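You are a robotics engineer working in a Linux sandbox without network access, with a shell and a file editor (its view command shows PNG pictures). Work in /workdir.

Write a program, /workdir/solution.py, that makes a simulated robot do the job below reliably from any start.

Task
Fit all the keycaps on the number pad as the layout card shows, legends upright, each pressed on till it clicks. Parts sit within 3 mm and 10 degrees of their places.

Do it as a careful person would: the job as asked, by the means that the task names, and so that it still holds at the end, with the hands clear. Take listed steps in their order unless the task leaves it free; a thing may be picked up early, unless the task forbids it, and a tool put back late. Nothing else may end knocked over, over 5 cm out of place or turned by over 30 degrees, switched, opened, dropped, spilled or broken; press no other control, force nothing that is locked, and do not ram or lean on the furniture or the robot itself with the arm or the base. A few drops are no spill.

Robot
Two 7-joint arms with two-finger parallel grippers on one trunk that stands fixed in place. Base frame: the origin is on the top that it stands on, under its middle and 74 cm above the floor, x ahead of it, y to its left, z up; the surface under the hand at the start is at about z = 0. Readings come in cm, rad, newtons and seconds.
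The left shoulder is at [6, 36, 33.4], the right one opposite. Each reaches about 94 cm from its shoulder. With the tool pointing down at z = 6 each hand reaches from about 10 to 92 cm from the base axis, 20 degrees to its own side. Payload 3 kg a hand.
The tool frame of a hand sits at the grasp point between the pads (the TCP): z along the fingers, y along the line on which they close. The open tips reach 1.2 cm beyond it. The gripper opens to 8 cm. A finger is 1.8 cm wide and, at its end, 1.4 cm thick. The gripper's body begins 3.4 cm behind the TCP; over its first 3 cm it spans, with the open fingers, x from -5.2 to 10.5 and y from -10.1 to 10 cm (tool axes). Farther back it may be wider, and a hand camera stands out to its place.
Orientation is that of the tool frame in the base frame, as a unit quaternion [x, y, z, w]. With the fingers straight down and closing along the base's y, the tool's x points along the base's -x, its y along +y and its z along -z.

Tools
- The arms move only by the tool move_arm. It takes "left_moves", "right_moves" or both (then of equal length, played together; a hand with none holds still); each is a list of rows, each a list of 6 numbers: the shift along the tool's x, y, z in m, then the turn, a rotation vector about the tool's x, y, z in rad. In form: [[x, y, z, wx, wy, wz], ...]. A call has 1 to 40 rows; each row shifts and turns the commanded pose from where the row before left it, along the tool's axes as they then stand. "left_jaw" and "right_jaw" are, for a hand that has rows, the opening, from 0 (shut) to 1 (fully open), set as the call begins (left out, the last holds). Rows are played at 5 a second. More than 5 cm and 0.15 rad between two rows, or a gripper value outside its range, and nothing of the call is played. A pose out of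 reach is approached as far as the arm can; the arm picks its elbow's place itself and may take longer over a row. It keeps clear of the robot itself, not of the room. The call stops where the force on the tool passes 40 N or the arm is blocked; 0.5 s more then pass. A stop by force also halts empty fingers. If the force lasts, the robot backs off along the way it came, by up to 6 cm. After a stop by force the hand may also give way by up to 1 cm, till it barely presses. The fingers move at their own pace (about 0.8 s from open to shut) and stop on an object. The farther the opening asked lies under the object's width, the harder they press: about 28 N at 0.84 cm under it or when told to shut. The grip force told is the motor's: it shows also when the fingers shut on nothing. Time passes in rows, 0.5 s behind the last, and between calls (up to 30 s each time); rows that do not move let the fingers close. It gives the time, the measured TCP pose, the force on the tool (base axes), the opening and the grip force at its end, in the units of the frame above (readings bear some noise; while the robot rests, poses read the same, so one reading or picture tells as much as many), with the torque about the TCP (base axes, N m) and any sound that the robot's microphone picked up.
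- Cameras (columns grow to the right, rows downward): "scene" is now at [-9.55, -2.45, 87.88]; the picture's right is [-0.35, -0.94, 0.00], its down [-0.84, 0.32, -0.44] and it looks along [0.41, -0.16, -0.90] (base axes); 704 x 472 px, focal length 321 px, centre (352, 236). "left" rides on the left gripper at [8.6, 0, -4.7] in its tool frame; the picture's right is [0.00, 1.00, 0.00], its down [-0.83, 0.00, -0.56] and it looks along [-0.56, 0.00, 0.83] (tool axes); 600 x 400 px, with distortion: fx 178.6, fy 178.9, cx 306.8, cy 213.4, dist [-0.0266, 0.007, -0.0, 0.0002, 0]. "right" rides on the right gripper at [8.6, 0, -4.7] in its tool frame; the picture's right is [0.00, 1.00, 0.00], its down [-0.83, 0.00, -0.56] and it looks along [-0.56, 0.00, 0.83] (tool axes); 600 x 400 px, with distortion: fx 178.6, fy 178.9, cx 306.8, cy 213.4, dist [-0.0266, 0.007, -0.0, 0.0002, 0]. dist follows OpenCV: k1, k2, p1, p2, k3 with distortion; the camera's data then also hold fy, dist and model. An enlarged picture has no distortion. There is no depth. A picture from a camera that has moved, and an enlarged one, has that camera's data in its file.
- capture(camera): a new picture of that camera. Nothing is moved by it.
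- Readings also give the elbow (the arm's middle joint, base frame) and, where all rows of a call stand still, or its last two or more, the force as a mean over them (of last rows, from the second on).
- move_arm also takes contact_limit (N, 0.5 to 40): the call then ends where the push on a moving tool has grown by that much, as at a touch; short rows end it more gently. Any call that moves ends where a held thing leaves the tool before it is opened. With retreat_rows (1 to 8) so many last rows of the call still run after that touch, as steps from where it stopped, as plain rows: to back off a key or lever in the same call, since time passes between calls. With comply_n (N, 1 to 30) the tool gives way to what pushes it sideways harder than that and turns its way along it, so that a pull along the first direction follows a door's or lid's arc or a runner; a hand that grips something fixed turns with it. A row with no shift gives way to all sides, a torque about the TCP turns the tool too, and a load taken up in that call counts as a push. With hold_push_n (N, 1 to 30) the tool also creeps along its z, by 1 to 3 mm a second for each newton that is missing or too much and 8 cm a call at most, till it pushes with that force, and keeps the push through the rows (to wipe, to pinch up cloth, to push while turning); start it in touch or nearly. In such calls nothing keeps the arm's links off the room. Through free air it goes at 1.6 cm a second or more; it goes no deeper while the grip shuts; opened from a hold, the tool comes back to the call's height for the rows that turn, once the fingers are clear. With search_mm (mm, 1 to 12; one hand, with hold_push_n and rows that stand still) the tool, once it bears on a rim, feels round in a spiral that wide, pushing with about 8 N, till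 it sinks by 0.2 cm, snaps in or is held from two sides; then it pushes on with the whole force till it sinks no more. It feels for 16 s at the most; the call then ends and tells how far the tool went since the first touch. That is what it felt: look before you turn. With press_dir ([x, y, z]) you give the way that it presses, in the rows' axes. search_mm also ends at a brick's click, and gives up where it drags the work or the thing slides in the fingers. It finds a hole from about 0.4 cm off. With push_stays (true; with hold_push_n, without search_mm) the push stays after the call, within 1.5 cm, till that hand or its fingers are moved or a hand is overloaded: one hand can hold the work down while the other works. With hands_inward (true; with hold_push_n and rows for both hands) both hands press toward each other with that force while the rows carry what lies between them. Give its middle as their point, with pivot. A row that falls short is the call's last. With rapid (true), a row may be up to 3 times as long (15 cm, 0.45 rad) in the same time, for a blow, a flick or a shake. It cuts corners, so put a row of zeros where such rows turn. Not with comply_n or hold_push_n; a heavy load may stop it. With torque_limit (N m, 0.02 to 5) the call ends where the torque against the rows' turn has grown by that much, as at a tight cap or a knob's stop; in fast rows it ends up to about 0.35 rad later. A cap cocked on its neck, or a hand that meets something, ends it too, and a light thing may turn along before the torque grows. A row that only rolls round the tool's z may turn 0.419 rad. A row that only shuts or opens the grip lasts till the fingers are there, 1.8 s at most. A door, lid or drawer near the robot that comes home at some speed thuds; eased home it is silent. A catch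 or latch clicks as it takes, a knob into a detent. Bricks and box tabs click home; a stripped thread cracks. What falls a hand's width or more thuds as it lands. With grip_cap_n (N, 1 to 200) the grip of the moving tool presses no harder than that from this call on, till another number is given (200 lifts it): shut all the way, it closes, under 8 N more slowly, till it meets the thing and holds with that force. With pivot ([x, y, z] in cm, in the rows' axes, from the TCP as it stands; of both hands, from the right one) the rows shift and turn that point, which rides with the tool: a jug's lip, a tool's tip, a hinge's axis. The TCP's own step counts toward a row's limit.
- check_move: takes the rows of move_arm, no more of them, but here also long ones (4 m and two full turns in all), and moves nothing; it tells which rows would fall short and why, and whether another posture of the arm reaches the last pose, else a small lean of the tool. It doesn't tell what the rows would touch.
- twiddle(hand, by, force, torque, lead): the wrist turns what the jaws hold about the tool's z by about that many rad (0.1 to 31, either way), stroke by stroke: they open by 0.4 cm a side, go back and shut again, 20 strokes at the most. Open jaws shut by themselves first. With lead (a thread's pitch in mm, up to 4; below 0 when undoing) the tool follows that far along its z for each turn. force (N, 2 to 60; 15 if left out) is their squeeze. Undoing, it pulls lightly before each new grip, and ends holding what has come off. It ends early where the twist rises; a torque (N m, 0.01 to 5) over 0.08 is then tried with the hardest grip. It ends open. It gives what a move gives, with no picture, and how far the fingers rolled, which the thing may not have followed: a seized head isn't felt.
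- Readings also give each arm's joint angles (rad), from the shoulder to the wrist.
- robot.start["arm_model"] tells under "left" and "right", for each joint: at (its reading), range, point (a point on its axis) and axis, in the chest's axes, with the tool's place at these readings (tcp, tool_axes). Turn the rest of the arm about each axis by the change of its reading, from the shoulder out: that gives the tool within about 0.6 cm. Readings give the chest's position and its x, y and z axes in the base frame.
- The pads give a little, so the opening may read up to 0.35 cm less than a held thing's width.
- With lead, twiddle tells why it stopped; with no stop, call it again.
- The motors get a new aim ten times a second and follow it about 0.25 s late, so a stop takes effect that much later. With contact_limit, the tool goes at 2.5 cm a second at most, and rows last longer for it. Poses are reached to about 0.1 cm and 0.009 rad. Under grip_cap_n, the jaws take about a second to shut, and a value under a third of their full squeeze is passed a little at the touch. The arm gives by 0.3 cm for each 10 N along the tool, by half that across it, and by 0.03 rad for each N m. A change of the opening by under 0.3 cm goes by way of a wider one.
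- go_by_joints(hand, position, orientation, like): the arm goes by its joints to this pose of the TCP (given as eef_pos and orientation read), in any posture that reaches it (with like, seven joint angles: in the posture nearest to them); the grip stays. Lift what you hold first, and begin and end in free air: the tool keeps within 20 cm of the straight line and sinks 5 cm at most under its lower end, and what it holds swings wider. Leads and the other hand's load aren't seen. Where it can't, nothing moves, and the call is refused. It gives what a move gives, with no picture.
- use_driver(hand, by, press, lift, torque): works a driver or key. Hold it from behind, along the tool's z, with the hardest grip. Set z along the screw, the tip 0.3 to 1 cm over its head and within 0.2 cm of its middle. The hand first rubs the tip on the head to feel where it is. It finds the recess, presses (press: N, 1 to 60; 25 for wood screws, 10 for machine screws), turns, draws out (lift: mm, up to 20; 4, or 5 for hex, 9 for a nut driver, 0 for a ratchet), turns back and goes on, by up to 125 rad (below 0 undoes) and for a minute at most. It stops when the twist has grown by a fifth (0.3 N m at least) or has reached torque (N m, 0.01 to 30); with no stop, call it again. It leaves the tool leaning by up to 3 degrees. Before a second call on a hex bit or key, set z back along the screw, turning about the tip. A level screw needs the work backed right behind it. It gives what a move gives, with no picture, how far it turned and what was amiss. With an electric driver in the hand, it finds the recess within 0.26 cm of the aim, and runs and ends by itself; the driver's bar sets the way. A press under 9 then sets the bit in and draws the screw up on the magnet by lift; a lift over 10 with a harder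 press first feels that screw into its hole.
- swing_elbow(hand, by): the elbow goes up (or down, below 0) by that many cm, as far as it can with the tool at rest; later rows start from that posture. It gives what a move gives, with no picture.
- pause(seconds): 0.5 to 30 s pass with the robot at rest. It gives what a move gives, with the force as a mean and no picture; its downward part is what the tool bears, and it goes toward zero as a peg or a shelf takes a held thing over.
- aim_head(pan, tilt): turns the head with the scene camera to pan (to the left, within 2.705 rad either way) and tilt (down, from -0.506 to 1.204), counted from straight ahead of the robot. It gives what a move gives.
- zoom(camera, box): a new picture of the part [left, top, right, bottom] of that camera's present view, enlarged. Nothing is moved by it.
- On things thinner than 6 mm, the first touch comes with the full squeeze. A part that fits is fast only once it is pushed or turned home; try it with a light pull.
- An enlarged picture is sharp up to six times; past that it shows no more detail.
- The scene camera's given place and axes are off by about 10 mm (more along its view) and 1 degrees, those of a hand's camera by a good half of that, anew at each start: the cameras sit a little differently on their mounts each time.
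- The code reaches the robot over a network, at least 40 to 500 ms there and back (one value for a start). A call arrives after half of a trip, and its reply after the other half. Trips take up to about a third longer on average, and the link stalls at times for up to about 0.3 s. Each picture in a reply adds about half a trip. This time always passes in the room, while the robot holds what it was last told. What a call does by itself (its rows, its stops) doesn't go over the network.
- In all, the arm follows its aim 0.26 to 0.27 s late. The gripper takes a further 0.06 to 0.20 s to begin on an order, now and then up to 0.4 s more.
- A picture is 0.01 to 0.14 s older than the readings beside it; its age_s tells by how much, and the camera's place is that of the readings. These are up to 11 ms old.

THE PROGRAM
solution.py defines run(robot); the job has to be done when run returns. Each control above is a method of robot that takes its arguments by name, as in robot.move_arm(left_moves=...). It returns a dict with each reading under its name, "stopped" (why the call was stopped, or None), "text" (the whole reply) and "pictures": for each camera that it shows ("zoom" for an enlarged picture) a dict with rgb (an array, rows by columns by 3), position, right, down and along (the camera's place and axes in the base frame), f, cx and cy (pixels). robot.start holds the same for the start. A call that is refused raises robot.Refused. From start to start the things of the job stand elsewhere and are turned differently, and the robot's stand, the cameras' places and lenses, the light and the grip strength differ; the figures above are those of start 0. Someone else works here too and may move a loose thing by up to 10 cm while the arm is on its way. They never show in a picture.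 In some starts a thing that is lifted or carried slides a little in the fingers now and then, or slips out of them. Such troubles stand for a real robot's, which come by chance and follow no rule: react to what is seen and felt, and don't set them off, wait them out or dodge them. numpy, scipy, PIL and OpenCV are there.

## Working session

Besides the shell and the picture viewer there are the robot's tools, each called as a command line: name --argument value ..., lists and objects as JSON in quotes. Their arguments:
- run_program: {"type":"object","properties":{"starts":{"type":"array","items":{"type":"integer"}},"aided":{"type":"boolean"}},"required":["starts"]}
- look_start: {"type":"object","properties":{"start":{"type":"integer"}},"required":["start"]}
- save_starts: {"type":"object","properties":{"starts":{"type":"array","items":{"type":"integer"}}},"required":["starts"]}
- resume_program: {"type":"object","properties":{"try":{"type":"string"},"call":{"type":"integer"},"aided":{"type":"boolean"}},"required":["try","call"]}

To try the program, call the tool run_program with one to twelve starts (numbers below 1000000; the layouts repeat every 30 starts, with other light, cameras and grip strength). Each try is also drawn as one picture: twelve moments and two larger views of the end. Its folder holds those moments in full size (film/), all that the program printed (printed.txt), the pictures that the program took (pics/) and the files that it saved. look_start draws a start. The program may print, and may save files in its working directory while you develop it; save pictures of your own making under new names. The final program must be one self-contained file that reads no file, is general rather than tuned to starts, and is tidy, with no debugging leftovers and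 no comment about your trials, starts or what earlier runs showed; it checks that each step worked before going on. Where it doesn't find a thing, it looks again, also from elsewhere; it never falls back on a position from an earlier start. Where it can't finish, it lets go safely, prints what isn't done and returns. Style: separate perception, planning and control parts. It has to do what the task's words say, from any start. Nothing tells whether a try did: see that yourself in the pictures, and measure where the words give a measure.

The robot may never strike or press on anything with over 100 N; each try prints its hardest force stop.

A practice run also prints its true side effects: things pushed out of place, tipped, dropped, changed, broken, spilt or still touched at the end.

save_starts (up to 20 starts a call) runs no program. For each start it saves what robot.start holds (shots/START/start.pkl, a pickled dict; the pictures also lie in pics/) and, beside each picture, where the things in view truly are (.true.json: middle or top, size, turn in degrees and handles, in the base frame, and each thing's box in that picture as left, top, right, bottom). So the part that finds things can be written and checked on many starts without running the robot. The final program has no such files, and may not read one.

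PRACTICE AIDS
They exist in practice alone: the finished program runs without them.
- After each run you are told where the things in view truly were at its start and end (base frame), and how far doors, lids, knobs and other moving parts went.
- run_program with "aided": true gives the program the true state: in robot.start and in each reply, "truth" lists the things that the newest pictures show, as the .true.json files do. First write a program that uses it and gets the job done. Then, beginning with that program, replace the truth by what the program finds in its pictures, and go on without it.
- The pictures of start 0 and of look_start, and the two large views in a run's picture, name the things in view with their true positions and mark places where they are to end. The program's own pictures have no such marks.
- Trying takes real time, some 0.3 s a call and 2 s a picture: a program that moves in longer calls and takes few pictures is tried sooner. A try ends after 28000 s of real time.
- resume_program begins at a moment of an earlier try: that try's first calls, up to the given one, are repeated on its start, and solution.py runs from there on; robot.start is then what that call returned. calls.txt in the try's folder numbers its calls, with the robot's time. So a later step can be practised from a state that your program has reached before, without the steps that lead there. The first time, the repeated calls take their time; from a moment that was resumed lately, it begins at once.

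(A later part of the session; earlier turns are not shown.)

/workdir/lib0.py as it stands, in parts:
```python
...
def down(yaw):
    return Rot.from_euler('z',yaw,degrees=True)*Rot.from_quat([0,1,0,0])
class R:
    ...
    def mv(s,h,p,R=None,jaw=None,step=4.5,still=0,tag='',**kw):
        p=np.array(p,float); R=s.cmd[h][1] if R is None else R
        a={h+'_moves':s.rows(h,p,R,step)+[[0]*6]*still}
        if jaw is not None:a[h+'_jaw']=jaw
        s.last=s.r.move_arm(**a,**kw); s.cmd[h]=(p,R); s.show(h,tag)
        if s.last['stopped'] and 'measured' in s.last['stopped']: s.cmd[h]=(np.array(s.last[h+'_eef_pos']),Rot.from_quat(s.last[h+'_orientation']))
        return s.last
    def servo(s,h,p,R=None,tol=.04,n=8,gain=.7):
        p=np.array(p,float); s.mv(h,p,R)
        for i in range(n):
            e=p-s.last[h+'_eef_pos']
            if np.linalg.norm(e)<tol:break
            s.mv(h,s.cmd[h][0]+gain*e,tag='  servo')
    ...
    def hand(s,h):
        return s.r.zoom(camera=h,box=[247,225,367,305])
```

```bash
cd /workdir; ls runs/014_start151/pics | head -30; python mont.py pics/m.png 3 1 $(ls runs/014_start151/pics/*zoom.png) ; cat mont.py; cat shots/1/pics/000_scene.true.json | head -c 2500
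```

```text
000_left.json
000_left.png
000_right.json
000_right.png
000_scene.json
000_scene.png
007_scene.json
007_scene.png
018_zoom.json
018_zoom.png
031_zoom.json
031_zoom.png
036_zoom.json
036_zoom.png
050_zoom.json
050_zoom.png
051_scene.json
051_scene.png
062_zoom.json
062_zoom.png
070_zoom.json
070_zoom.png
075_zoom.json
075_zoom.png
089_zoom.json
089_zoom.png
090_scene.json
090_scene.png
102_zoom.json
102_zoom.png
import sys,numpy as np
from PIL import Image,ImageDraw
def mont(files,out,cols=2,scale=1.0):
    ims=[Image.open(f).convert('RGB') for f in files]
    ims=[i.resize((int(i.width*scale),int(i.height*scale)),Image.LANCZOS) if scale!=1 else i for i in ims]
    w=max(i.width for i in ims);h=max(i.height for i in ims)
    M=Image.new('RGB',(w*cols,h*((len(ims)+cols-1)//cols)))
    for k,i in enumerate(ims):
        ImageDraw.Draw(i).text((2,2),files[k].split('/')[-1],fill=(255,255,0))
        M.paste(i,((k%cols)*w,(k//cols)*h))
    M.save(out)
if __name__=='__main__':
    mont(sys.argv[4:],sys.argv[1],int(sys.argv[2]),float(sys.argv[3]))
{"time_s": 0.0, "things": [{"name": "number pad", "centre": [27.8, 3.5, 1.1], "size": [9.0, 11.7, 2.2], "yaw": -90.0, "tilt": 0, "foot_top_z": [0.0, 2.3], "box": [341, 213, 380, 259]}, {"name": "num lock keycap", "centre": [16.2, 23.0, 0.6], "size": [1.8, 1.8, 1.2], "yaw": 180.0, "tilt": 0, "foot_top_z": [0.0, 1.2], "box": [276, 262, 284, 270]}, {"name": "slash keycap", "centre": [11.3, 6.8, 0.6], "size": [1.8, 1.8, 1.2], "yaw": -29.0, "tilt": 0, "foot_top_z": [0.0, 1.2], "box": [333, 290, 343, 299]}, {"name": "star keycap", "centre": [42.4, -7.9, 0.6], "size": [1.8, 1.8, 1.2], "yaw": 83.0, "tilt": 0, "foot_top_z": [0.0, 1.2], "box": [404, 192, 411, 199]}, {"name": "minus keycap", "centre": [38.9, -0.9, 0.6], "size": [1.8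, 1.8, 1.2], "yaw": 103.0, "tilt": 0, "foot_top_z": [0.0, 1.2], "box": [378, 199, 385, 206]}, {"name": "seven keycap", "centre": [32.1, -19.5, 1.0], "size": [1.8, 1.8, 1.2], "yaw": 179.0, "tilt": 0, "foot_top_z": [0.4, 1.6], "box": [443, 230, 451, 238]}, {"name": "eight keycap", "centre": [43.0, 12.8, 0.6], "size": [1.8, 1.8, 1.2], "yaw": 95.0, "tilt": 0, "foot_top_z": [0.0, 1.2], "box": [333, 180, 340, 187]}, {"name": "nine keycap", "centre": [33.4, 12.6, 1.0], "size": [1.8, 1.8, 1.2], "yaw": -59.0, "tilt": 0, "foot_top_z": [0.4, 1.6], "box": [327, 209, 335, 217]}, {"name": "plus keycap", "centre": [32.6, -9.1, 1.0], "size": [1.8, 3.7, 1.2], "yaw": -85.0, "tilt": 0, "foot_top_z": [0.4, 1.6], "box": [405, 220, 412, 233]}, {"name": "four keycap", "centre": [35.0, -30.5, 0.6], "size": [1.8, 1.8, 1.2], "yaw": -173.0, "tilt": 0, "foot_top_z": [0.0, 1.2], "box": [484, 227, 492, 234]}, {"name": "five keycap", "centre": [15.6, 12.4, 0.6], "size": [1.8, 1.8, 1.2], "yaw": -148.0, "tilt": 0, "foot_top_z": [0.0, 1.2], "box": [315, 270, 324, 279]}, {"name": "six keycap", "centre": [38.3, 6.9, 0.6], "size": [1.8, 1.8, 1.2], "yaw": -85.0, "tilt": 0, "foot_top_z": [0.0, 1.2], "box": [350, 197, 357, 204]}, {"name": "one keycap", "centre": [7.6, 13.8, 0.6], "size": [1.8, 1.8, 1.2], "yaw": -14.0, "tilt": 0, "foot_top_z": [0.0, 1.2], "box": [303, 300, 312, 309]}, {"name": "two keycap", "centre": [14.8, -3.8, 0.6], "size": [1.8, 1.8, 1.2], "yaw": -56.0, "tilt": 0, "foot_top_z": [0.0, 1.2], "box": [377, 283, 386, 292]}, {"name": "three keycap", "centre": [43.9, 26.3, 0.6], "size": [1.8, 1.8, 1.2], "yaw": 169.0, "tilt": 0, "foot_top_z": [0.0, 1.2], "box": [287, 171, 295, 179]}, {"name": "enter keycap", "centre": [35.6, 17.1, 1.0], "size": [1.8, 3.7, 1.2], "yaw"
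```

View /workdir/pics/m.png

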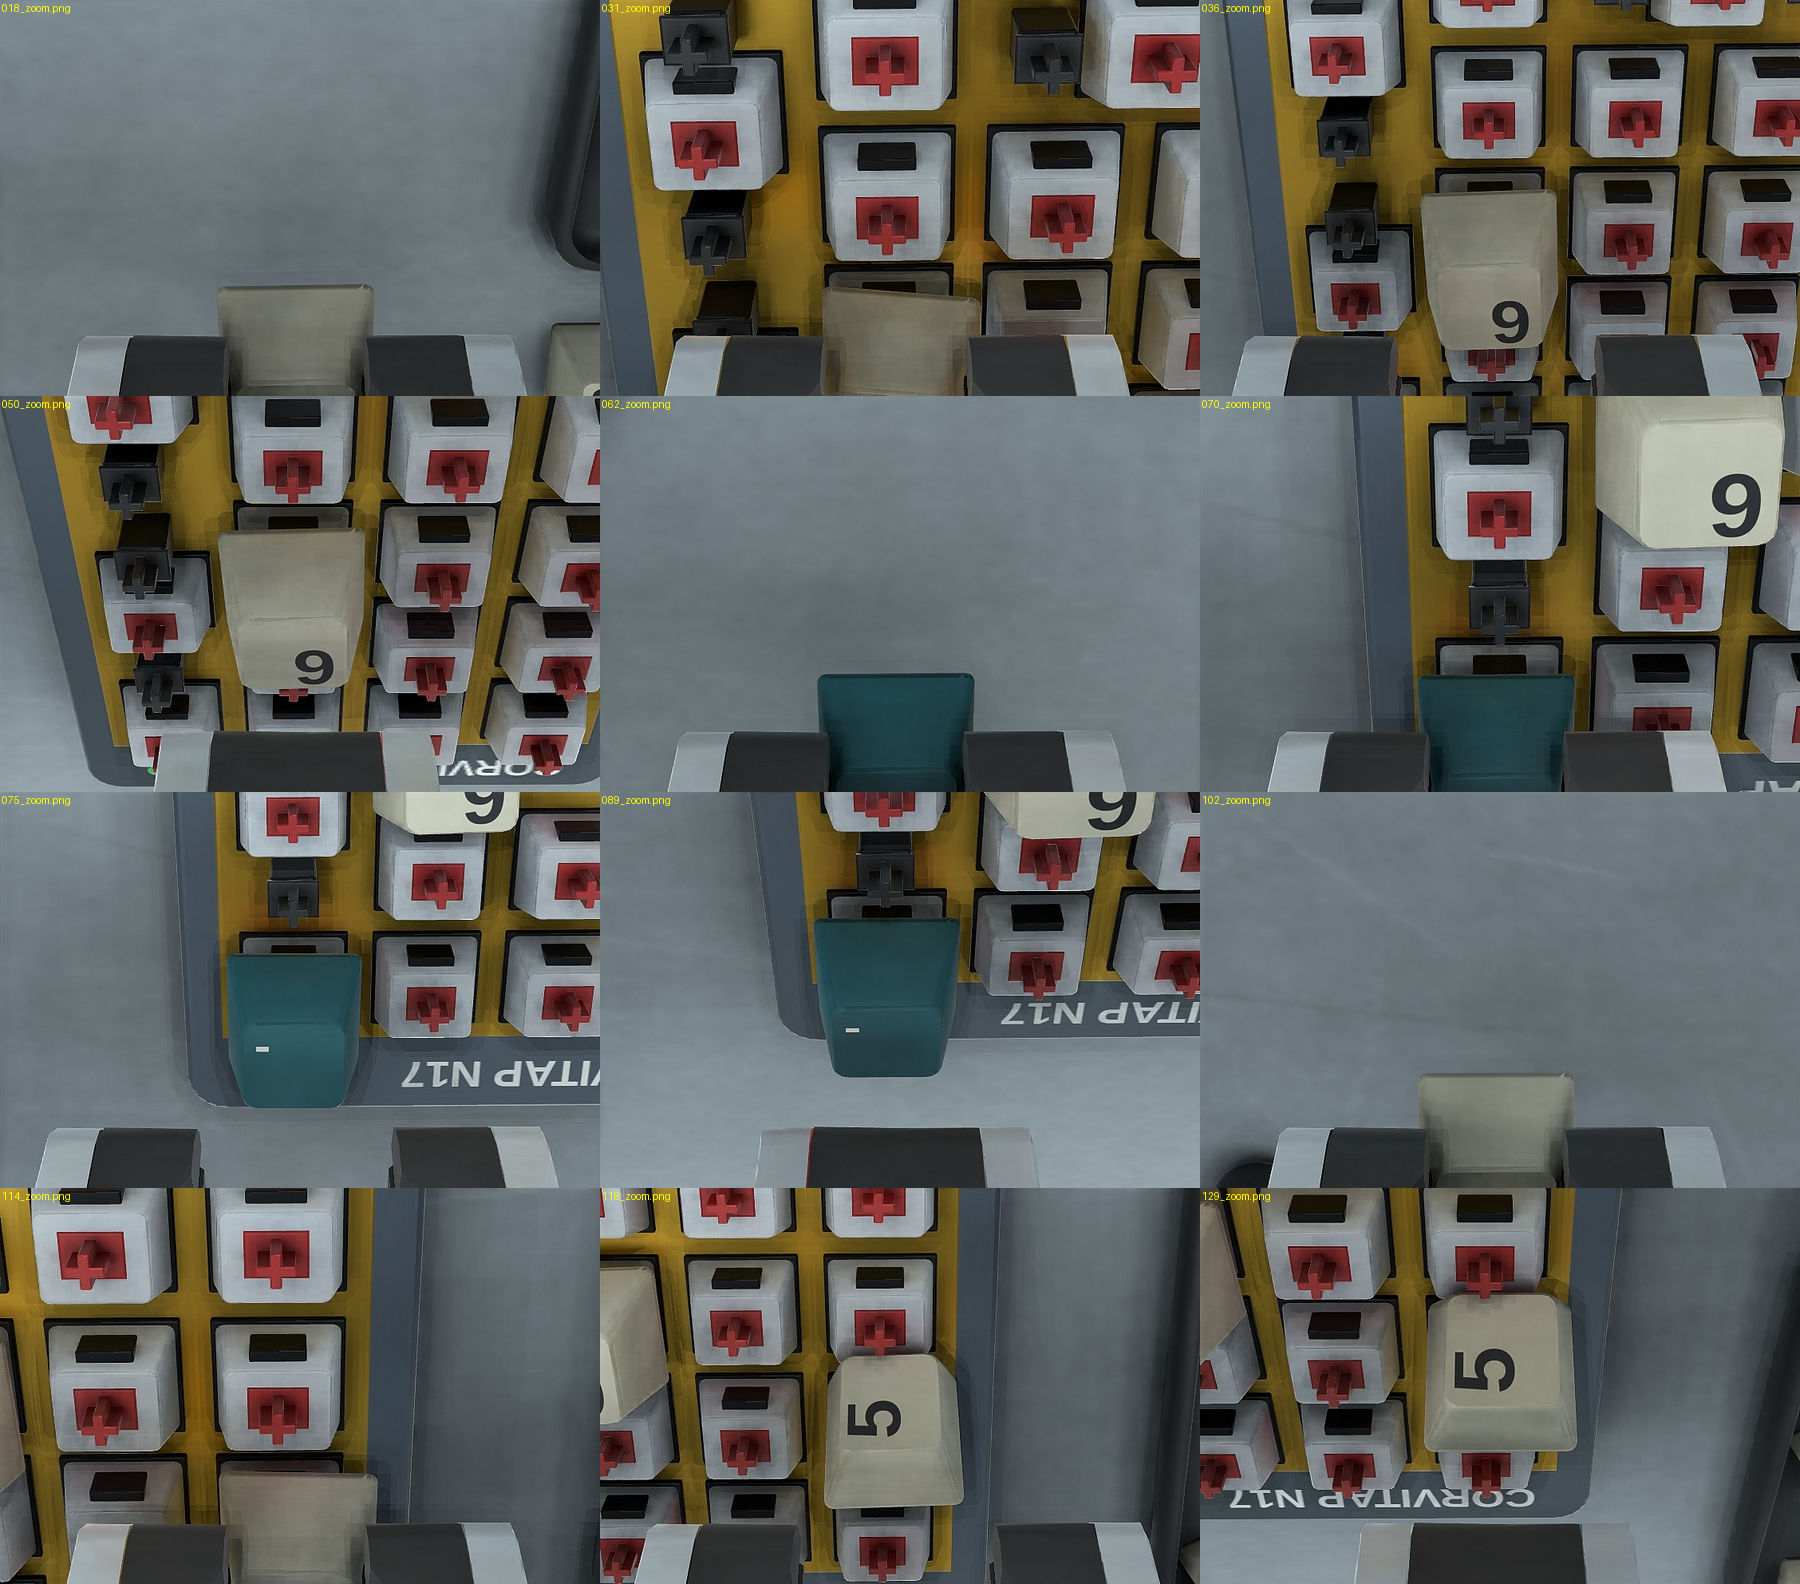

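```bash
cd /workdir; cat > lay.py <<'E'
import json,glob,numpy as np
def things(s):
    T={}
    for f in sorted(glob.glob(f'shots/{s}/pics/*.true.json')):
        for t in json.load(open(f))['things']: T.setdefault(t['name'],t)
    return T
if __name__=='__main__':
  for s in range(30):
    T=things(s); caps={k.replace(' keycap',''):v for k,v in T.items() if 'keycap' in k}
    card=[v for k,v in T.items() if 'layout' in k]
    pad=T['number pad']; out=f"{s} n={len(caps)} pad {pad['centre'][:2]} {pad['yaw']}"
    if card:
        c=card[0]; a=np.radians(c['yaw']); ex=np.array([np.cos(a),np.sin(a)]); ey=np.array([-ex[1],ex[0]])
        d=[]
        for k,v in caps.items():
            q=np.array(v['centre'][:2])-c['centre'][:2]; u,w=q@ex,q@ey
            d.append((round(np.hypot(max(0,abs(u)-21),max(0,abs(w)-9.65)),1),round(u),k))
        out+=f" card {sorted(d)[:3]}"
    P=np.array([v['centre'][:2] for v in caps.values()])
    D=np.linalg.norm(P[:,None]-P[None],axis=2)+np.eye(len(P))*99
    a=np.radians(pad['yaw']); ex=np.array([np.cos(a),np.sin(a)]); ey=np.array([-ex[1],ex[0]]); q=P-pad['centre'][:2]
    dp=np.hypot(np.maximum(0,abs(q@ex)-4.5),np.maximum(0,abs(q@ey)-5.85))
    out+=f" nn {D.min():.1f} pad {dp.min():.1f} mast {P[np.argmin(np.linalg.norm(P,axis=1))]} base {np.linalg.norm(np.c_[P[:,0]-6,abs(P[:,1])-36],axis=1).min():.1f}"
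    print(out.replace('np.float64',''))
E
python lay.py; python -c "
import lay
n=set()
for s in range(30): n|=set(lay.things(s))
print(n)"
```

```text
0 n=15 pad [18.2, -5.4] 97.0 nn 3.9 pad 4.2 mast [ 6.2 -6.5] base 17.4
1 n=15 pad [27.8, 3.5] -90.0 nn 5.0 pad 4.6 mast [11.3  6.8] base 16.5
2 n=15 pad [27.8, 3.5] -90.0 nn 4.1 pad 4.0 mast [18.   0.6] base 20.3
3 n=15 pad [27.8, -6.5] -90.0 nn 4.7 pad 3.2 mast [14.6  2.3] base 12.4
4 n=15 pad [27.8, 3.5] -90.0 nn 4.7 pad 5.3 mast [ 8.6 -4.6] base 14.0
5 n=15 pad [37.0, 6.6] 87.0 nn 4.6 pad 3.8 mast [ 9.2 14.2] base 12.4
6 n=15 pad [27.8, 13.5] -90.0 nn 4.6 pad 3.8 mast [7.4 8.2] base 21.6
7 n=15 pad [23.0, 2.9] -95.0 nn 4.8 pad 5.0 mast [10.6  3.2] base 16.0
8 n=15 pad [27.8, -1.5] -90.0 nn 5.3 pad 4.4 mast [12.6 -4.6] base 20.0
9 n=15 pad [27.8, 3.5] -90.0 nn 4.7 pad 2.5 mast [ 7.4 -7.3] base 11.4
10 n=15 pad [27.8, 3.5] -90.0 nn 4.5 pad 5.3 mast [ 7.3 -7.4] base 21.5
11 n=12 pad [27.8, 8.5] -90.0 card [((4.8), -26, 'nine'), ((5.7), 9, 'star'), ((5.8), 1, 'plus')] nn 4.8 pad 2.7 mast [12.4  7.1] base 20.8
12 n=15 pad [27.8, -6.5] -90.0 nn 4.3 pad 3.1 mast [ 9.7 11.9] base 15.6
13 n=15 pad [27.8, 13.5] -90.0 nn 4.5 pad 4.2 mast [14.9  2.7] base 12.8
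14 n=15 pad [27.8, 8.5] -90.0 nn 4.6 pad 3.8 mast [12.5  2.3] base 11.5
15 n=15 pad [27.8, 3.5] -90.0 nn 4.1 pad 3.1 mast [11.8  2.9] base 18.6
16 n=15 pad [30.9, 4.9] -91.0 nn 5.7 pad 3.7 mast [8.9 6.3] base 15.6
17 n=14 pad [27.8, 3.5] -90.0 card [((3.8), -24, 'slash'), ((4.2), -13, 'nine'), ((4.2), 4, 'two')] nn 4.3 pad 4.6 mast [13.3  7.1] base 11.8
18 n=15 pad [21.1, 3.3] -5.0 nn 4.4 pad 5.1 mast [12.6 11.9] base 17.1
19 n=15 pad [20.1, -7.3] -106.0 nn 4.4 pad 5.2 mast [14.6  3.7] base 14.2
20 n=15 pad [27.8, 3.5] -90.0 nn 4.7 pad 2.7 mast [11.7  4. ] base 12.9
21 n=15 pad [27.8, 3.5] -90.0 nn 4.0 pad 3.7 mast [13.4  0.8] base 12.3
22 n=15 pad [22.8, -1.5] -90.0 nn 4.0 pad 3.7 mast [ 5.5 11.6] base 16.8
23 n=15 pad [27.8, 13.5] -90.0 nn 5.0 pad 5.6 mast [7.2 7.2] base 15.9
24 n=15 pad [27.8, 3.5] -90.0 nn 4.9 pad 4.2 mast [13.5 -3.1] base 11.3
25 n=15 pad [15.5, -1.9] -90.0 nn 5.4 pad 3.7 mast [14.9 11.3] base 13.9
26 n=10 pad [17.1, 4.5] 77.0 card [((5.1), -2, 'two'), ((5.6), -27, 'enter'), ((6.5), -7, 'three')] nn 4.7 pad 7.7 mast [ 8.5 -7. ] base 14.8
27 n=15 pad [27.8, -6.5] -90.0 nn 4.2 pad 2.6 mast [5.9 7.2] base 11.2
28 n=13 pad [15.6, 3.1] -77.0 card [((6.0), -18, 'six'), ((10.8), 2, 'three'), ((11.7), -16, 'num lock')] nn 4.8 pad 9.1 mast [ 24.5 -13.4] base 15.6
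29 n=15 pad [27.8, 3.5] -90.0 nn 5.9 pad 3.6 mast [ 9.2 14.4] base 17.3
{'four keycap', 'dot keycap', 'knurled knob', 'six keycap', 'cap tray', 'eight keycap', 'layout card', 'number pad', 'minus keycap', 'nine keycap', 'plus keycap', 'slash keycap', 'three keycap', 'five keycap', 'zero keycap', 'one keycap', 'star keycap', 'num lock keycap', 'seven keycap', 'enter keycap', 'two keycap'}
```

```bash
cd /workdir; python mont.py pics/m.png 3 0.85 $(for s in 0 2 3 5 8 11 14 17 20; do echo shots/$s/pics/000_scene.png; done)
```

```text
(no output)
```

View /workdir/pics/m.png

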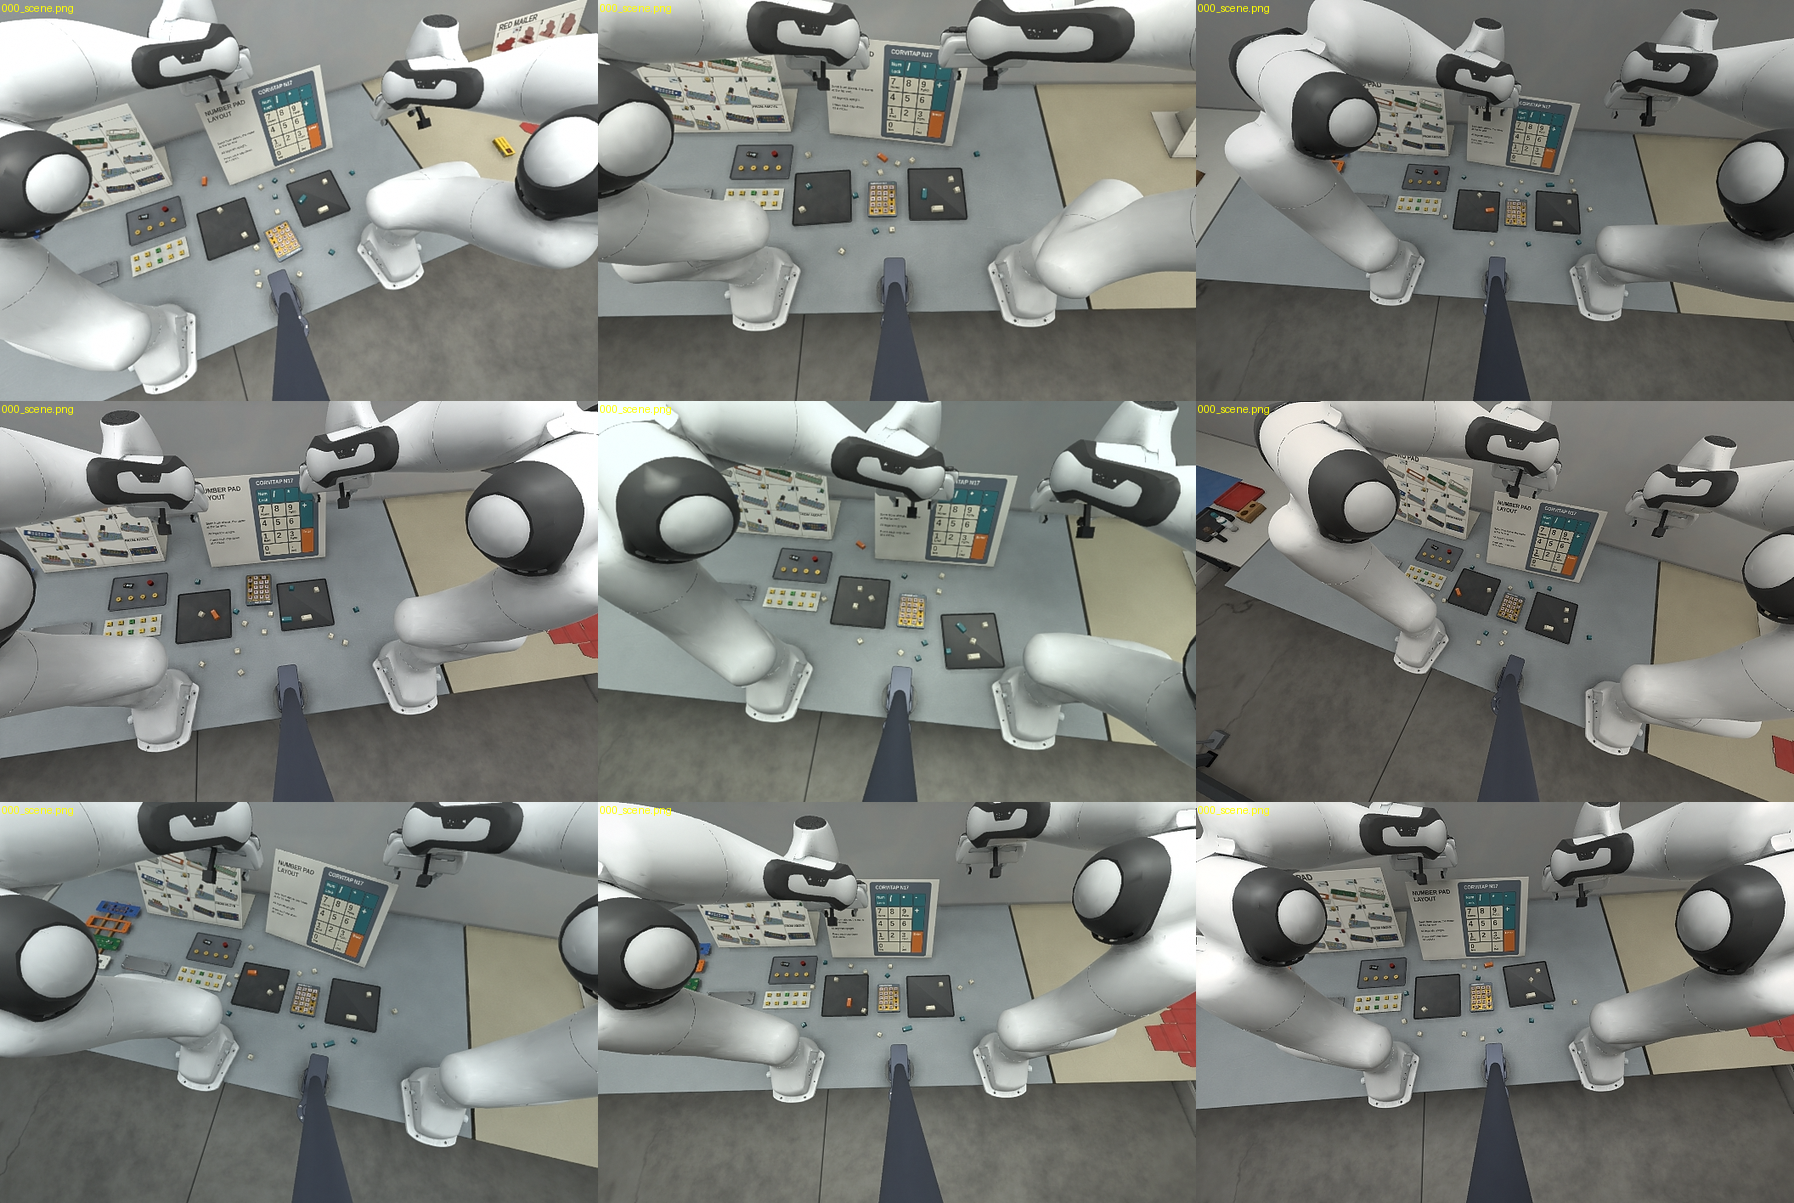

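```bash
cd /workdir; python -c "
import pickle,json
s=pickle.load(open('shots/1/start.pkl','rb'))
print(s.keys()); print(json.dumps(s['arm_model'])[:2600])"
cat lib0.py > solution.py; cat >> solution.py <<'E'
import json
def run(robot):
    r=R(robot); f=open('log.txt','w'); R.show=lambda s,h,tag='':None
    for h,y in(('left',25),('right',-25)):
        p=r.cmd[h][0]; r.mv(h,[p[0],p[1],36]); 
    r.mv('right',[32,-35,36]); r.mv('left',[30,8,36]); r.mv('left',[28,5,14],down(0),jaw=.35)
    r.mv('right',[36,-32,22],down(0))
    # right camera looks along +y
    Rr=down(-90)*Rot.from_euler('y',-40,degrees=True)
    r.mv('right',[28,-32,18],down(-90)); r.mv('right',[28,-32,14],Rr)
    D=[]
    for yaw in(0,90,45):
        L=r.mv('left',[28,5,14],down(yaw))
        D.append((dict((k,v) for k,v in L.items() if k!='pictures'),robot.capture(camera='right')['pictures']['right'],robot.zoom(camera='right',box=[150,60,450,260])['pictures']['zoom']))
    pickle.dump(D,open('hand.pkl','wb'))
    r.mv('right',[28,-32,22],down(-90));r.mv('right',[30,-40,30],down(0)); r.mv('left',[25,10,14],down(0))
    tilt=Rot.from_euler('y',15,degrees=True)
    for xy in[(6,7),(6,-6.5),(3.8,24.8),(9,0),(12,-25),(40,-38)]:
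        for yaw in(0,45,90,135,180,-135,-90,-45):
            Rr=down(yaw)*tilt; p=np.r_[xy,.8]-Rr.apply([-.7,0,1.2])
            p0,R0=r.cmd['left']; a=p+[0,0,8]
            rows=[list(R0.inv().apply(a-p0)/100)+list((R0.inv()*Rr).as_rotvec()),list(Rr.inv().apply(p-a)/100)+[0,0,0]]
            o=robot.check_move(left_moves=[[float(x) for x in w] for w in rows])
            print(xy,yaw,{k:v for k,v in o.items() if k not in('text','pictures')} if yaw==0 and xy==(6,7) else '',o['text'],file=f,flush=True)
E
```

```text
dict_keys(['stopped', 'text', 't', 'left_eef_pos', 'left_orientation', 'left_wrist_force', 'left_moment', 'left_opening', 'left_gripper_force', 'left_joint angles', 'left_elbow', 'right_eef_pos', 'right_orientation', 'right_wrist_force', 'right_moment', 'right_opening', 'right_gripper_force', 'right_joint angles', 'right_elbow', 'chest position', 'chest axes', 'head pan, tilt', 'pictures', 'arm_model'])
{"left": {"at": [0.08378, -0.02601, 0.08273, 2.35777, 0.00297, 0.80966, 0.16424], "range": [[-2.86234, 2.86234], [-1.72788, 1.72788], [-2.86234, 2.86234], [0.10472, 3.03687], [-2.86234, 2.86234], [-0.57596, 3.12414], [-3.64774, 2.07694]], "point": [[6.0, 36.0, 0.0], [6.0, 36.0, 0.0], [5.18, 36.07, 31.59], [13.32, 34.7, 31.81], [46.36, 29.2, 11.3], [46.36, 29.2, 11.3], [55.04, 27.76, 0.6]], "axis": [[0.0, 0.0, -1.0], [0.0836, 0.9965, 0.0], [0.0258, -0.0022, -0.9997], [0.1656, 0.9862, 0.0021], [-0.7143, 0.1185, 0.6897], [0.1637, 0.9865, 0.0], [0.0, 0.0, 1.0]], "slides": [false, false, false, false, false, false, false], "tcp": [55.04, 27.76, -9.4], "tool_axes": [[-1.0, 0.0001, 0.0], [0.0001, 1.0, 0.0], [0.0, 0.0, -1.0]]}, "right": {"at": [0.23248, -0.0946, 0.10071, 2.13646, 0.01065, 1.09921, 0.32812], "range": [[-2.86234, 2.86234], [-1.72788, 1.72788], [-2.86234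, 2.86234], [0.10472, 3.03687], [-2.86234, 2.86234], [-0.57596, 3.12414], [-3.64774, 2.07694]], "point": [[6.0, -36.0, 0.0], [6.0, -36.0, 0.0], [3.1, -36.69, 31.46], [10.86, -34.0, 32.24], [46.76, -21.69, 22.15], [46.76, -21.69, 22.15], [55.1, -18.86, 11.45]], "axis": [[0.0, 0.0, 1.0], [-0.2304, 0.9731, 0.0], [-0.0919, -0.0218, 0.9955], [-0.3266, 0.9451, -0.0095], [0.8434, 0.2869, -0.4542], [-0.322, 0.9467, 0.0], [0.0, 0.0, -1.0]], "slides": [false, false, false, false, false, false, false], "tcp": [55.1, -18.86, 1.45], "tool_axes": [[-1.0, 0.0003, 0.0], [0.0003, 1.0, 0.0], [0.0, 0.0, -1.0]]}}
```

run_program --starts '[1]'

```text
start 1: the program ran to its end; ended at 30 s after 68 calls; force stops 0; side effects: none; picture: runs/015_start1/film.png
truly, at the start (base frame, cm): number pad middle [27.8, 3.5, 1.1], turned -90.0 degrees; num lock keycap middle [16.2, 23.0, 0.6], turned 180.0 degrees; slash keycap middle [11.3, 6.8, 0.6], turned -29.0 degrees; star keycap middle [42.4, -7.9, 0.6], turned 83.0 degrees; minus keycap middle [38.9, -0.9, 0.6], turned 103.0 degrees; seven keycap middle [32.1, -19.5, 1.0], turned 179.0 degrees; eight keycap middle [43.0, 12.8, 0.6], turned 95.0 degrees; nine keycap middle [33.4, 12.6, 1.0], turned -59.0 degrees; plus keycap middle [32.6, -9.1, 1.0], turned -85.0 degrees; four keycap middle [35.0, -30.5, 0.6], turned -173.0 degrees; five keycap middle [15.6, 12.4, 0.6], turned -148.0 degrees; six keycap middle [38.3, 6.9, 0.6], turned -85.0 degrees; one keycap middle [7.6, 13.8, 0.6], turned -14.0 degrees; two keycap middle [14.8, -3.8, 0.6], turned -56.0 degrees; three keycap middle [43.9, 26.3, 0.6], turned 169.0 degrees; enter keycap middle [35.6, 17.1, 1.0], turned 110.0 degrees
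truly, at the end (base frame, cm): number pad middle [27.8, 3.5, 1.1], turned -90.0 degrees; num lock keycap middle [16.2, 23.0, 0.6], turned 180.0 degrees; slash keycap middle [11.3, 6.8, 0.6], turned -29.0 degrees; star keycap middle [42.4, -7.9, 0.6], turned 83.0 degrees; minus keycap middle [38.9, -0.9, 0.6], turned 103.0 degrees; seven keycap middle [32.1, -19.5, 1.0], turned 179.0 degrees; eight keycap middle [43.0, 12.8, 0.6], turned 95.0 degrees; plus keycap middle [32.6, -9.1, 1.0], turned -85.0 degrees; four keycap middle [35.0, -30.5, 0.6], turned -173.0 degrees; five keycap middle [15.6, 12.4, 0.6], turned -148.0 degrees; six keycap middle [38.3, 6.9, 0.6], turned -85.0 degrees; one keycap middle [7.6, 13.8, 0.6], turned -14.0 degrees; two keycap middle [14.8, -3.8, 0.6], turned -56.0 degrees; three keycap middle [43.9, 26.3, 0.6], turned 169.0 degrees; dot keycap middle [37.7, 13.0, 1.0], turned 95.0 degrees; cap tray middle [31.1, 20.0, 0.5], turned -89.0 degrees
```

```bash
cd /workdir; cut -c1-420 runs/015_start1/log.txt | head -90; python mont.py pics/m.png 3 1 runs/015_start1/pics/*_right.png runs/015_start1/pics/*zoom.png
```

```text
(6, 7) 0 {'stopped': None, 'every row is in reach': ''} every row is in reach
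(6, 7) 45  left hand would fall short: row 1, 2 (row 1: the arm would meet the robot's body; short by 0.4 cm and 0.017 rad; no clear posture reaches the last pose from here; it does with the tool turned by [-0.262, 0.0, 0.052] rad about the base axes)
(6, 7) 90  every row is in reach
(6, 7) 135  left hand would fall short: row 1, 2 (row 1: joint 4, 7 at its end (1 is at the shoulder); short by 5.8 cm and 0.698 rad; no clear posture reaches the last pose from here; it does with the tool turned by [-0.349, 0.349, -0.14] rad about the base axes)
(6, 7) 180  left hand would fall short: row 1, 2 (row 1: joint 4, 7 at its end (1 is at the shoulder); short by 9.0 cm and 1.466 rad; no clear posture reaches the last pose from here; it does with the tool turned by [0.0, 0.262, 0.0] rad about the base axes)
(6, 7) -135  left hand would fall short: row 2 (row 2: the arm would meet the robot's body; short by 3.9 cm and 0.0 rad; no clear posture reaches the last pose from here; it does with the tool turned by [-0.262, 0.0, -0.052] rad about the base axes)
(6, 7) -90  every row is in reach
(6, 7) -45  left hand would fall short: row 1, 2 (row 1: the arm would meet the robot's body; short by 2.1 cm and 0.087 rad; no clear posture reaches the last pose from here)
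(6, -6.5) 0  left hand would fall short: row 1 (row 1: the arm would meet the other arm; short by 2.8 cm and 0.035 rad; another posture of the arm reaches the last pose)
(6, -6.5) 45  left hand would fall short: row 1, 2 (row 1: the arm would meet the robot's body; short by 3.1 cm and 0.105 rad; no clear posture reaches the last pose from here)
(6, -6.5) 90  left hand would fall short: row 1, 2 (row 1: the arm would meet the robot's body; short by 7.6 cm and 0.471 rad; no clear posture reaches the last pose from here; it does with the tool turned by [0.262, 0.0, 0.0] rad about the base axes)
(6, -6.5) 135  left hand would fall short: row 1, 2 (row 1: the arm would meet the robot's body; short by 11.5 cm and 1.065 rad; no clear posture reaches the last pose from here; it does with the tool turned by [0.192, 0.192, 0.0] rad about the base axes)
(6, -6.5) 180  left hand would fall short: row 1, 2 (row 1: the arm would meet the robot's body; short by 13.3 cm and 1.676 rad; no clear posture reaches the last pose from here; it does with the tool turned by [0.0, 0.262, 0.0] rad about the base axes)
(6, -6.5) -135  left hand would fall short: row 1, 2 (row 1: the arm would meet the other arm; short by 11.0 cm and 1.047 rad; no clear posture reaches the last pose from here)
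(6, -6.5) -90  left hand would fall short: row 1, 2 (row 1: the arm would meet the other arm; short by 10.1 cm and 0.628 rad; another posture of the arm reaches the last pose)
(6, -6.5) -45  left hand would fall short: row 1, 2 (row 1: the arm would meet the other arm; short by 8.2 cm and 0.279 rad; no clear posture reaches the last pose from here; it does with the tool turned by [0.0, 0.262, 0.052] rad about the base axes)
(3.8, 24.8) 0  left hand would fall short: row 1, 2 (row 1: joint 4 at its end (1 is at the shoulder); short by 19.2 cm and 0.192 rad; no clear posture reaches the last pose from here)
(3.8, 24.8) 45  left hand would fall short: row 1, 2 (row 1: joint 4 at its end (1 is at the shoulder); short by 19.4 cm and 0.611 rad; no clear posture reaches the last pose from here)
(3.8, 24.8) 90  left hand would fall short: row 1, 2 (row 1: joint 4 at its end (1 is at the shoulder); short by 19.6 cm and 1.187 rad; no clear posture reaches the last pose from here)
(3.8, 24.8) 135  left hand would fall short: row 1, 2 (row 1: joint 4 at its end (1 is at the shoulder); short by 20.3 cm and 1.868 rad; no clear posture reaches the last pose from here)
(3.8, 24.8) 180  left hand would fall short: row 1, 2 (row 1: joint 4 at its end (1 is at the shoulder); short by 20.9 cm and 2.531 rad; no clear posture reaches the last pose from here)
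(3.8, 24.8) -135  left hand would fall short: row 1, 2 (row 1: joint 2, 4 at its end (1 is at the shoulder); short by 17.2 cm and 1.571 rad; no clear posture reaches the last pose from here)
(3.8, 24.8) -90  left hand would fall short: row 1, 2 (row 1: joint 4 at its end (1 is at the shoulder); short by 17.3 cm and 1.047 rad; no clear posture reaches the last pose from here)
(3.8, 24.8) -45  left hand would fall short: row 1, 2 (row 1: joint 4 at its end (1 is at the shoulder); short by 18.2 cm and 0.576 rad; no clear posture reaches the last pose from here)
(9, 0) 0  left hand would fall short: row 2 (row 2: the arm would meet the robot's body; short by 8.2 cm and 0.0 rad; no clear posture reaches the last pose from here; it does with the tool turned by [-0.175, 0.192, 0.052] rad about the base axes)
(9, 0) 45  left hand would fall short: row 1 (row 1: the arm would meet the robot's body; short by 1.4 cm and 0.052 rad; another posture of the arm reaches the last pose)
(9, 0) 90  left hand would fall short: row 1, 2 (row 1: the arm would meet the robot's body; short by 3.5 cm and 0.279 rad; no clear posture reaches the last pose from here; it does with the tool turned by [0.0, 0.506, -0.14] rad about the base axes)
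(9, 0) 135  left hand would fall short: row 1, 2 (row 1: the arm would meet the robot's body; short by 6.5 cm and 0.803 rad; no clear posture reaches the last pose from here; it does with the tool turned by [0.0, 0.262, -0.052] rad about the base axes)
(9, 0) 180  left hand would fall short: row 1, 2 (row 1: joint 7 at its end (1 is at the shoulder); short by 8.6 cm and 1.431 rad; no clear posture reaches the last pose from here; it does with the tool turned by [-0.175, 0.192, -0.052] rad about the base axes)
(9, 0) -135  left hand would fall short: row 1, 2 (row 1: the arm would meet the other arm; short by 3.6 cm and 0.436 rad; no clear posture reaches the last pose from here; it does with the tool turned by [-0.192, 0.192, 0.0] rad about the base axes)
(9, 0) -90  left hand would fall short: row 1, 2 (row 1: the arm would meet the other arm; short by 2.4 cm and 0.192 rad; no clear posture reaches the last pose from here; it does with the tool turned by [0.0, 0.506, 0.14] rad about the base axes)
(9, 0) -45  every row is in reach
(12, -25) 0  left hand would fall short: row 1, 2 (row 1: the arm would meet the other arm; short by 19.8 cm and 0.14 rad; no clear posture reaches the last pose from here)
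(12, -25) 45  left hand would fall short: row 1, 2 (row 1: the arm would meet the other arm; short by 18.1 cm and 0.401 rad; no clear posture reaches the last pose from here)
(12, -25) 90  left hand would fall short: row 1, 2 (row 1: the arm would meet the other arm; short by 18.4 cm and 0.768 rad; no clear posture reaches the last pose from here)
(12, -25) 135  left hand would fall short: row 1, 2 (row 1: the arm would meet the other arm; short by 19.6 cm and 1.222 rad; no clear posture reaches the last pose from here)
(12, -25) 180  left hand would fall short: row 1, 2 (row 1: the arm would meet the other arm; short by 22.4 cm and 1.885 rad; no clear posture reaches the last pose from here)
(12, -25) -135  left hand would fall short: row 1, 2 (row 1: the arm would meet the other arm; short by 23.6 cm and 1.501 rad; no clear posture reaches the last pose from here)
(12, -25) -90  left hand would fall short: row 1, 2 (row 1: the arm would meet the other arm; short by 22.4 cm and 0.977 rad; no clear posture reaches the last pose from here)
(12, -25) -45  left hand would fall short: row 1, 2 (row 1: the arm would meet the other arm; short by 21.4 cm and 0.489 rad; no clear posture reaches the last pose from here)
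(40, -38) 0  left hand would fall short: row 1, 2 (row 1: the arm would meet the other arm; short by 24.2 cm and 0.122 rad; no clear posture reaches the last pose from here)
(40, -38) 45  left hand would fall short: row 1, 2 (row 1: the arm would meet the other arm; short by 21.3 cm and 0.349 rad; no clear posture reaches the last pose from here; it does with the tool turned by [-0.506, 0.017, 0.087] rad about the base axes)
(40, -38) 90  left hand would fall short: row 1, 2 (row 1: the arm would meet the other arm; short by 21.9 cm and 0.681 rad; no clear posture reaches the last pose from here; it does with the tool turned by [-0.524, 0.0, 0.0] rad about the base axes)
(40, -38) 135  left hand would fall short: row 1, 2 (row 1: the arm would meet the other arm; short by 27.2 cm and 1.274 rad; no clear posture reaches the last pose from here)
(40, -38) 180  left hand would fall short: row 1, 2 (row 1: the arm would meet the other arm; short by 31.3 cm and 1.937 rad; no clear posture reaches the last pose from here)
(40, -38) -135  left hand would fall short: row 1, 2 (row 1: the arm would meet the other arm; short by 31.4 cm and 1.466 rad; no clear posture reaches the last pose from here)
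(40, -38) -90  left hand would fall short: row 1, 2 (row 1: the arm would meet the other arm; short by 29.7 cm and 0.96 rad; no clear posture reaches the last pose from here)
(40, -38) -45  left hand would fall short: row 1, 2 (row 1: the arm would meet the other arm; short by 27.5 cm and 0.454 rad; no clear posture reaches the last pose from here)
```

View /workdir/pics/m.png

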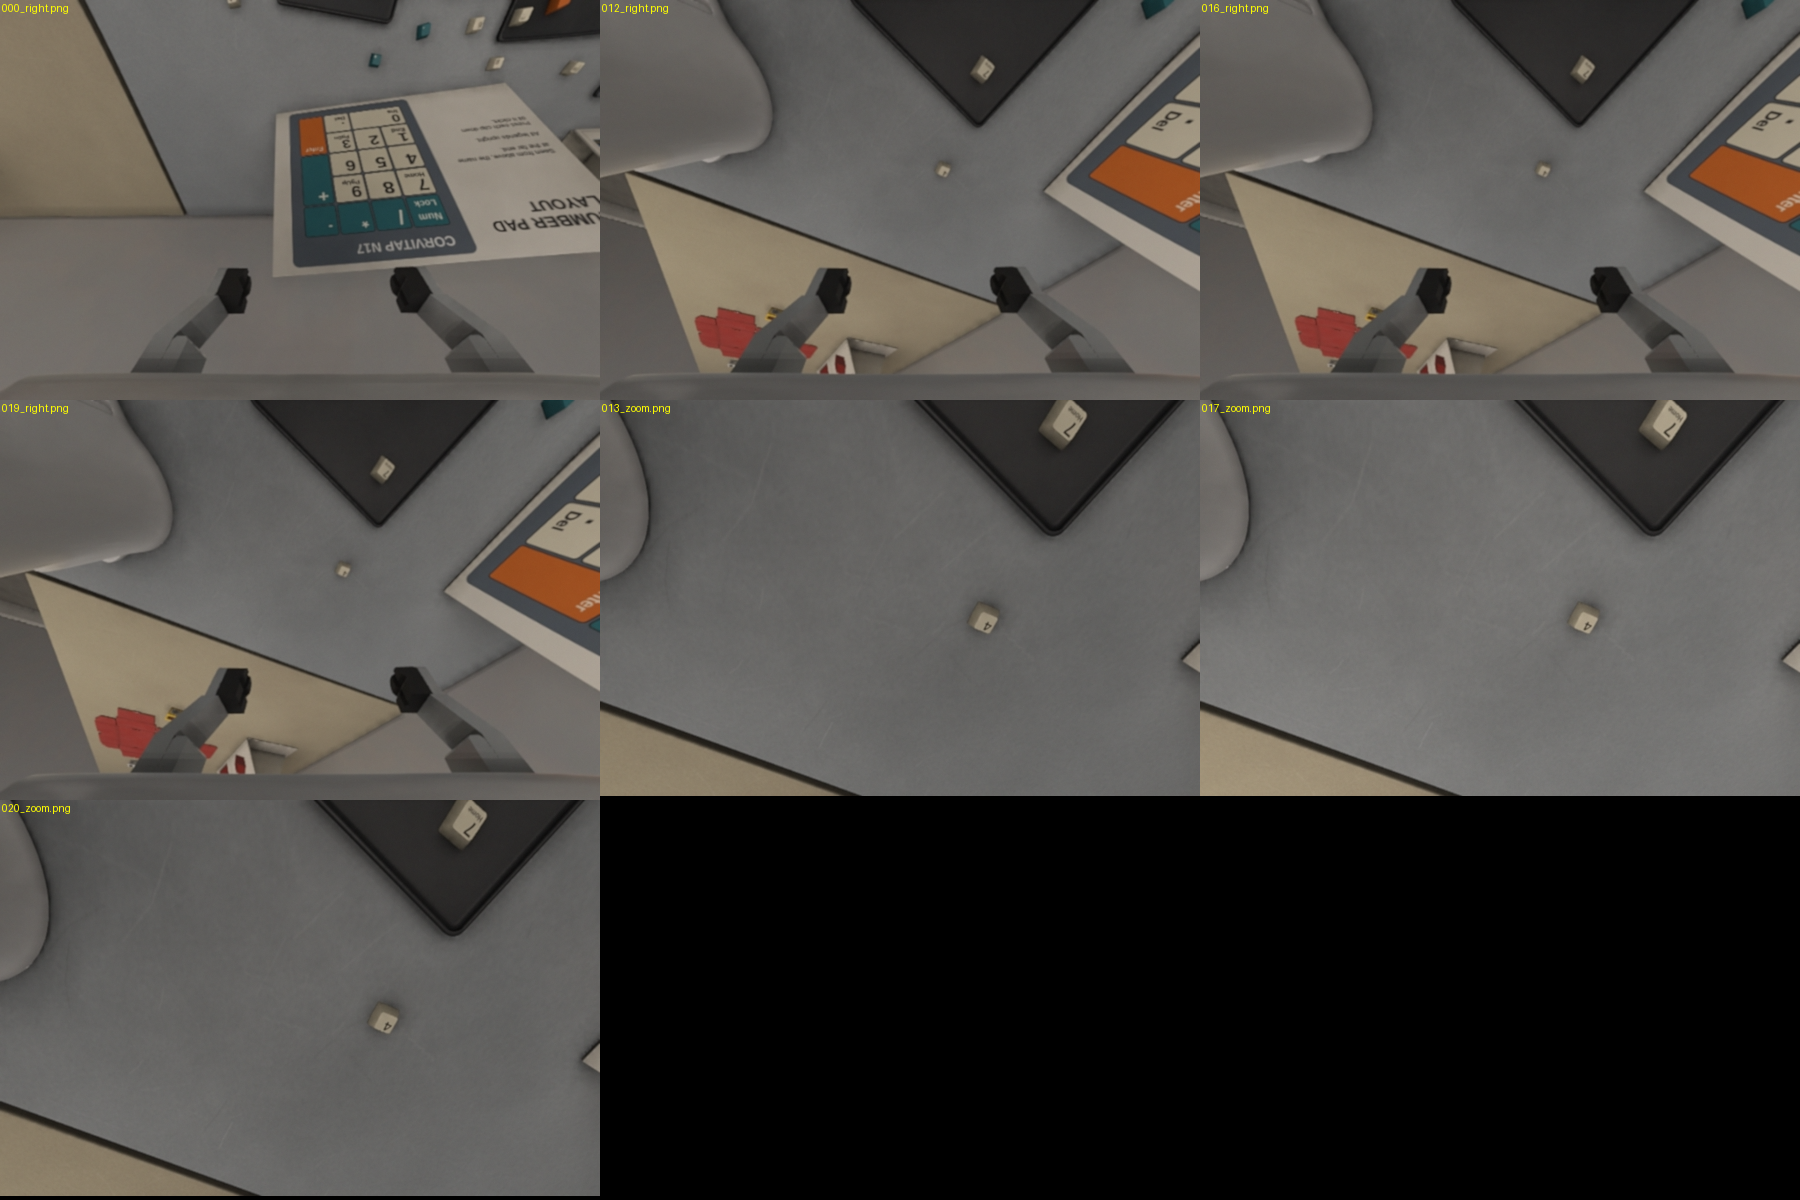

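```bash
cd /workdir; cat lib0.py > solution.py; cat >> solution.py <<'E'
import json,os
def run(robot):
    r=R(robot); h='left'; f=open('log.txt','w')
    S=int(os.getcwd().split('start')[-1]) if 'start' in os.getcwd() else 0
    rng=np.random.default_rng(int(robot.start['pictures']['scene']['f']*10))
    def get(n):
        return ([t for t in r.last['truth'] if t['name']==n]+[None])[0]
    cur=['']
    def show(s,h,tag=''):
        L=s.last; t=get(cur[0]); pd=get('number pad')
        extra=[l for l in L['text'].split('\n') if not any(l.startswith(k) for k in('t:','left','right','chest','head','stops so'))]
        if (tag and 'servo' not in tag) or extra: print(json.dumps([tag,round(L['t'],1),list(s.cmd[h][0].round(2)),L[h+'_eef_pos'],L[h+'_wrist_force'],L[h+'_opening'],t and (t['centre'],t['yaw'],t['tilt']),pd and pd['centre'][:2],extra]),file=f,flush=True)
    R.show=show
    p=r.cmd[h][0]; r.mv(h,[p[0],p[1],36]); r.mv(h,[30,8,36]); r.mv(h,[36,5,10],down(0),jaw=.35)
    q=r.cmd['right'][0]; r.mv('right',[q[0],q[1],36]); r.mv('right',[35,-55,36])
    def slot(c,rr): return np.array([27.4+(2-rr)*1.905,3.5-(c-1.5)*1.905,0])
    tilt=Rot.from_euler('y',15,degrees=True); V=np.array([-.7,0,1.2])
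    for n,c,rr in [('six',0,0),('plus',3,1.5)]:
        cur[0]=n+' keycap'; r.last=robot.capture(camera='scene'); t=get(cur[0])
        if t is None: continue
        x,y,z=t['centre']; z0=round(z-.6,1); yaw=t['yaw']+90
        Rr=down(yaw)*tilt; p=np.array([x,y,z0+.8])-Rr.apply(V)
        r.mv(h,r.cmd[h][0]*[1,1,0]+[0,0,8],jaw=.35)
        r.mv(h,p+[0,0,6],Rr,step=3); r.mv(h,p+[0,0,1.5],step=1.5)
        t=get(cur[0])
        if np.hypot(t['centre'][0]-x,t['centre'][1]-y)>.5: continue
        r.mv(h,p,step=.4);r.servo(h,p,tol=.07,n=2)
        L=r.mv(h,r.cmd[h][0],jaw=0,still=3,grip_cap_n=10,tag='grip')
        rel=Rr.inv().apply(np.array([x,y,z0])-L[h+'_eef_pos']); rel[1]=0
        if r.mv(h,r.cmd[h][0]+[0,0,5],step=1,tag='lift')['stopped']: continue
        Rr=down(0)*tilt; T=slot(c,rr)-Rr.apply(rel)
        print(json.dumps(['=====',n,list(T.round(2))]),file=f)
        r.mv(h,T+[0,0,4],Rr,step=2)
        done=False
        for i in range(22):
            off=np.r_[rng.uniform(-.2,.2,2),0]
            r.mv(h,T+off+[0,0,2.9],step=.4); r.mv(h,T+off+[0,0,2.6],step=.15,tag='hover')
            r.mv(h,T+off+[0,0,2.33],step=.1,still=3,tag='mid')
            L=r.mv(h,T+off+[0,0,2.05],step=.1,still=3,tag='low')
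            if 'snap' in L['text'] or L['stopped']: done=True;break
            r.mv(h,T+off+[0,0,2.9],step=.2)
        if not done:
            off=np.r_[rng.normal(0,1,2),0]; off*=.2/np.linalg.norm(off)
            r.mv(h,T+off+[0,0,2.9],step=.4); r.mv(h,T+off+[0,0,2.4],step=.15,tag='shover')
            d=[float(v) for v in Rr.inv().apply([0,0,-1])]
            try:
                r.last=robot.move_arm(left_moves=[[0]*6]*3,search_mm=4,hold_push_n=8,press_dir=d); r.show(h,'search')
            except robot.Refused as e: print(json.dumps(['refused',str(e)]),file=f)
            r.cmd[h]=(np.array(r.last[h+'_eef_pos']),Rr)
        r.mv(h,r.cmd[h][0],jaw=.25,still=2,tag='open')
        r.mv(h,r.cmd[h][0]+[0,0,2.5],step=.5,tag='up');r.hand(h)
E
```

```text
(no output)
```

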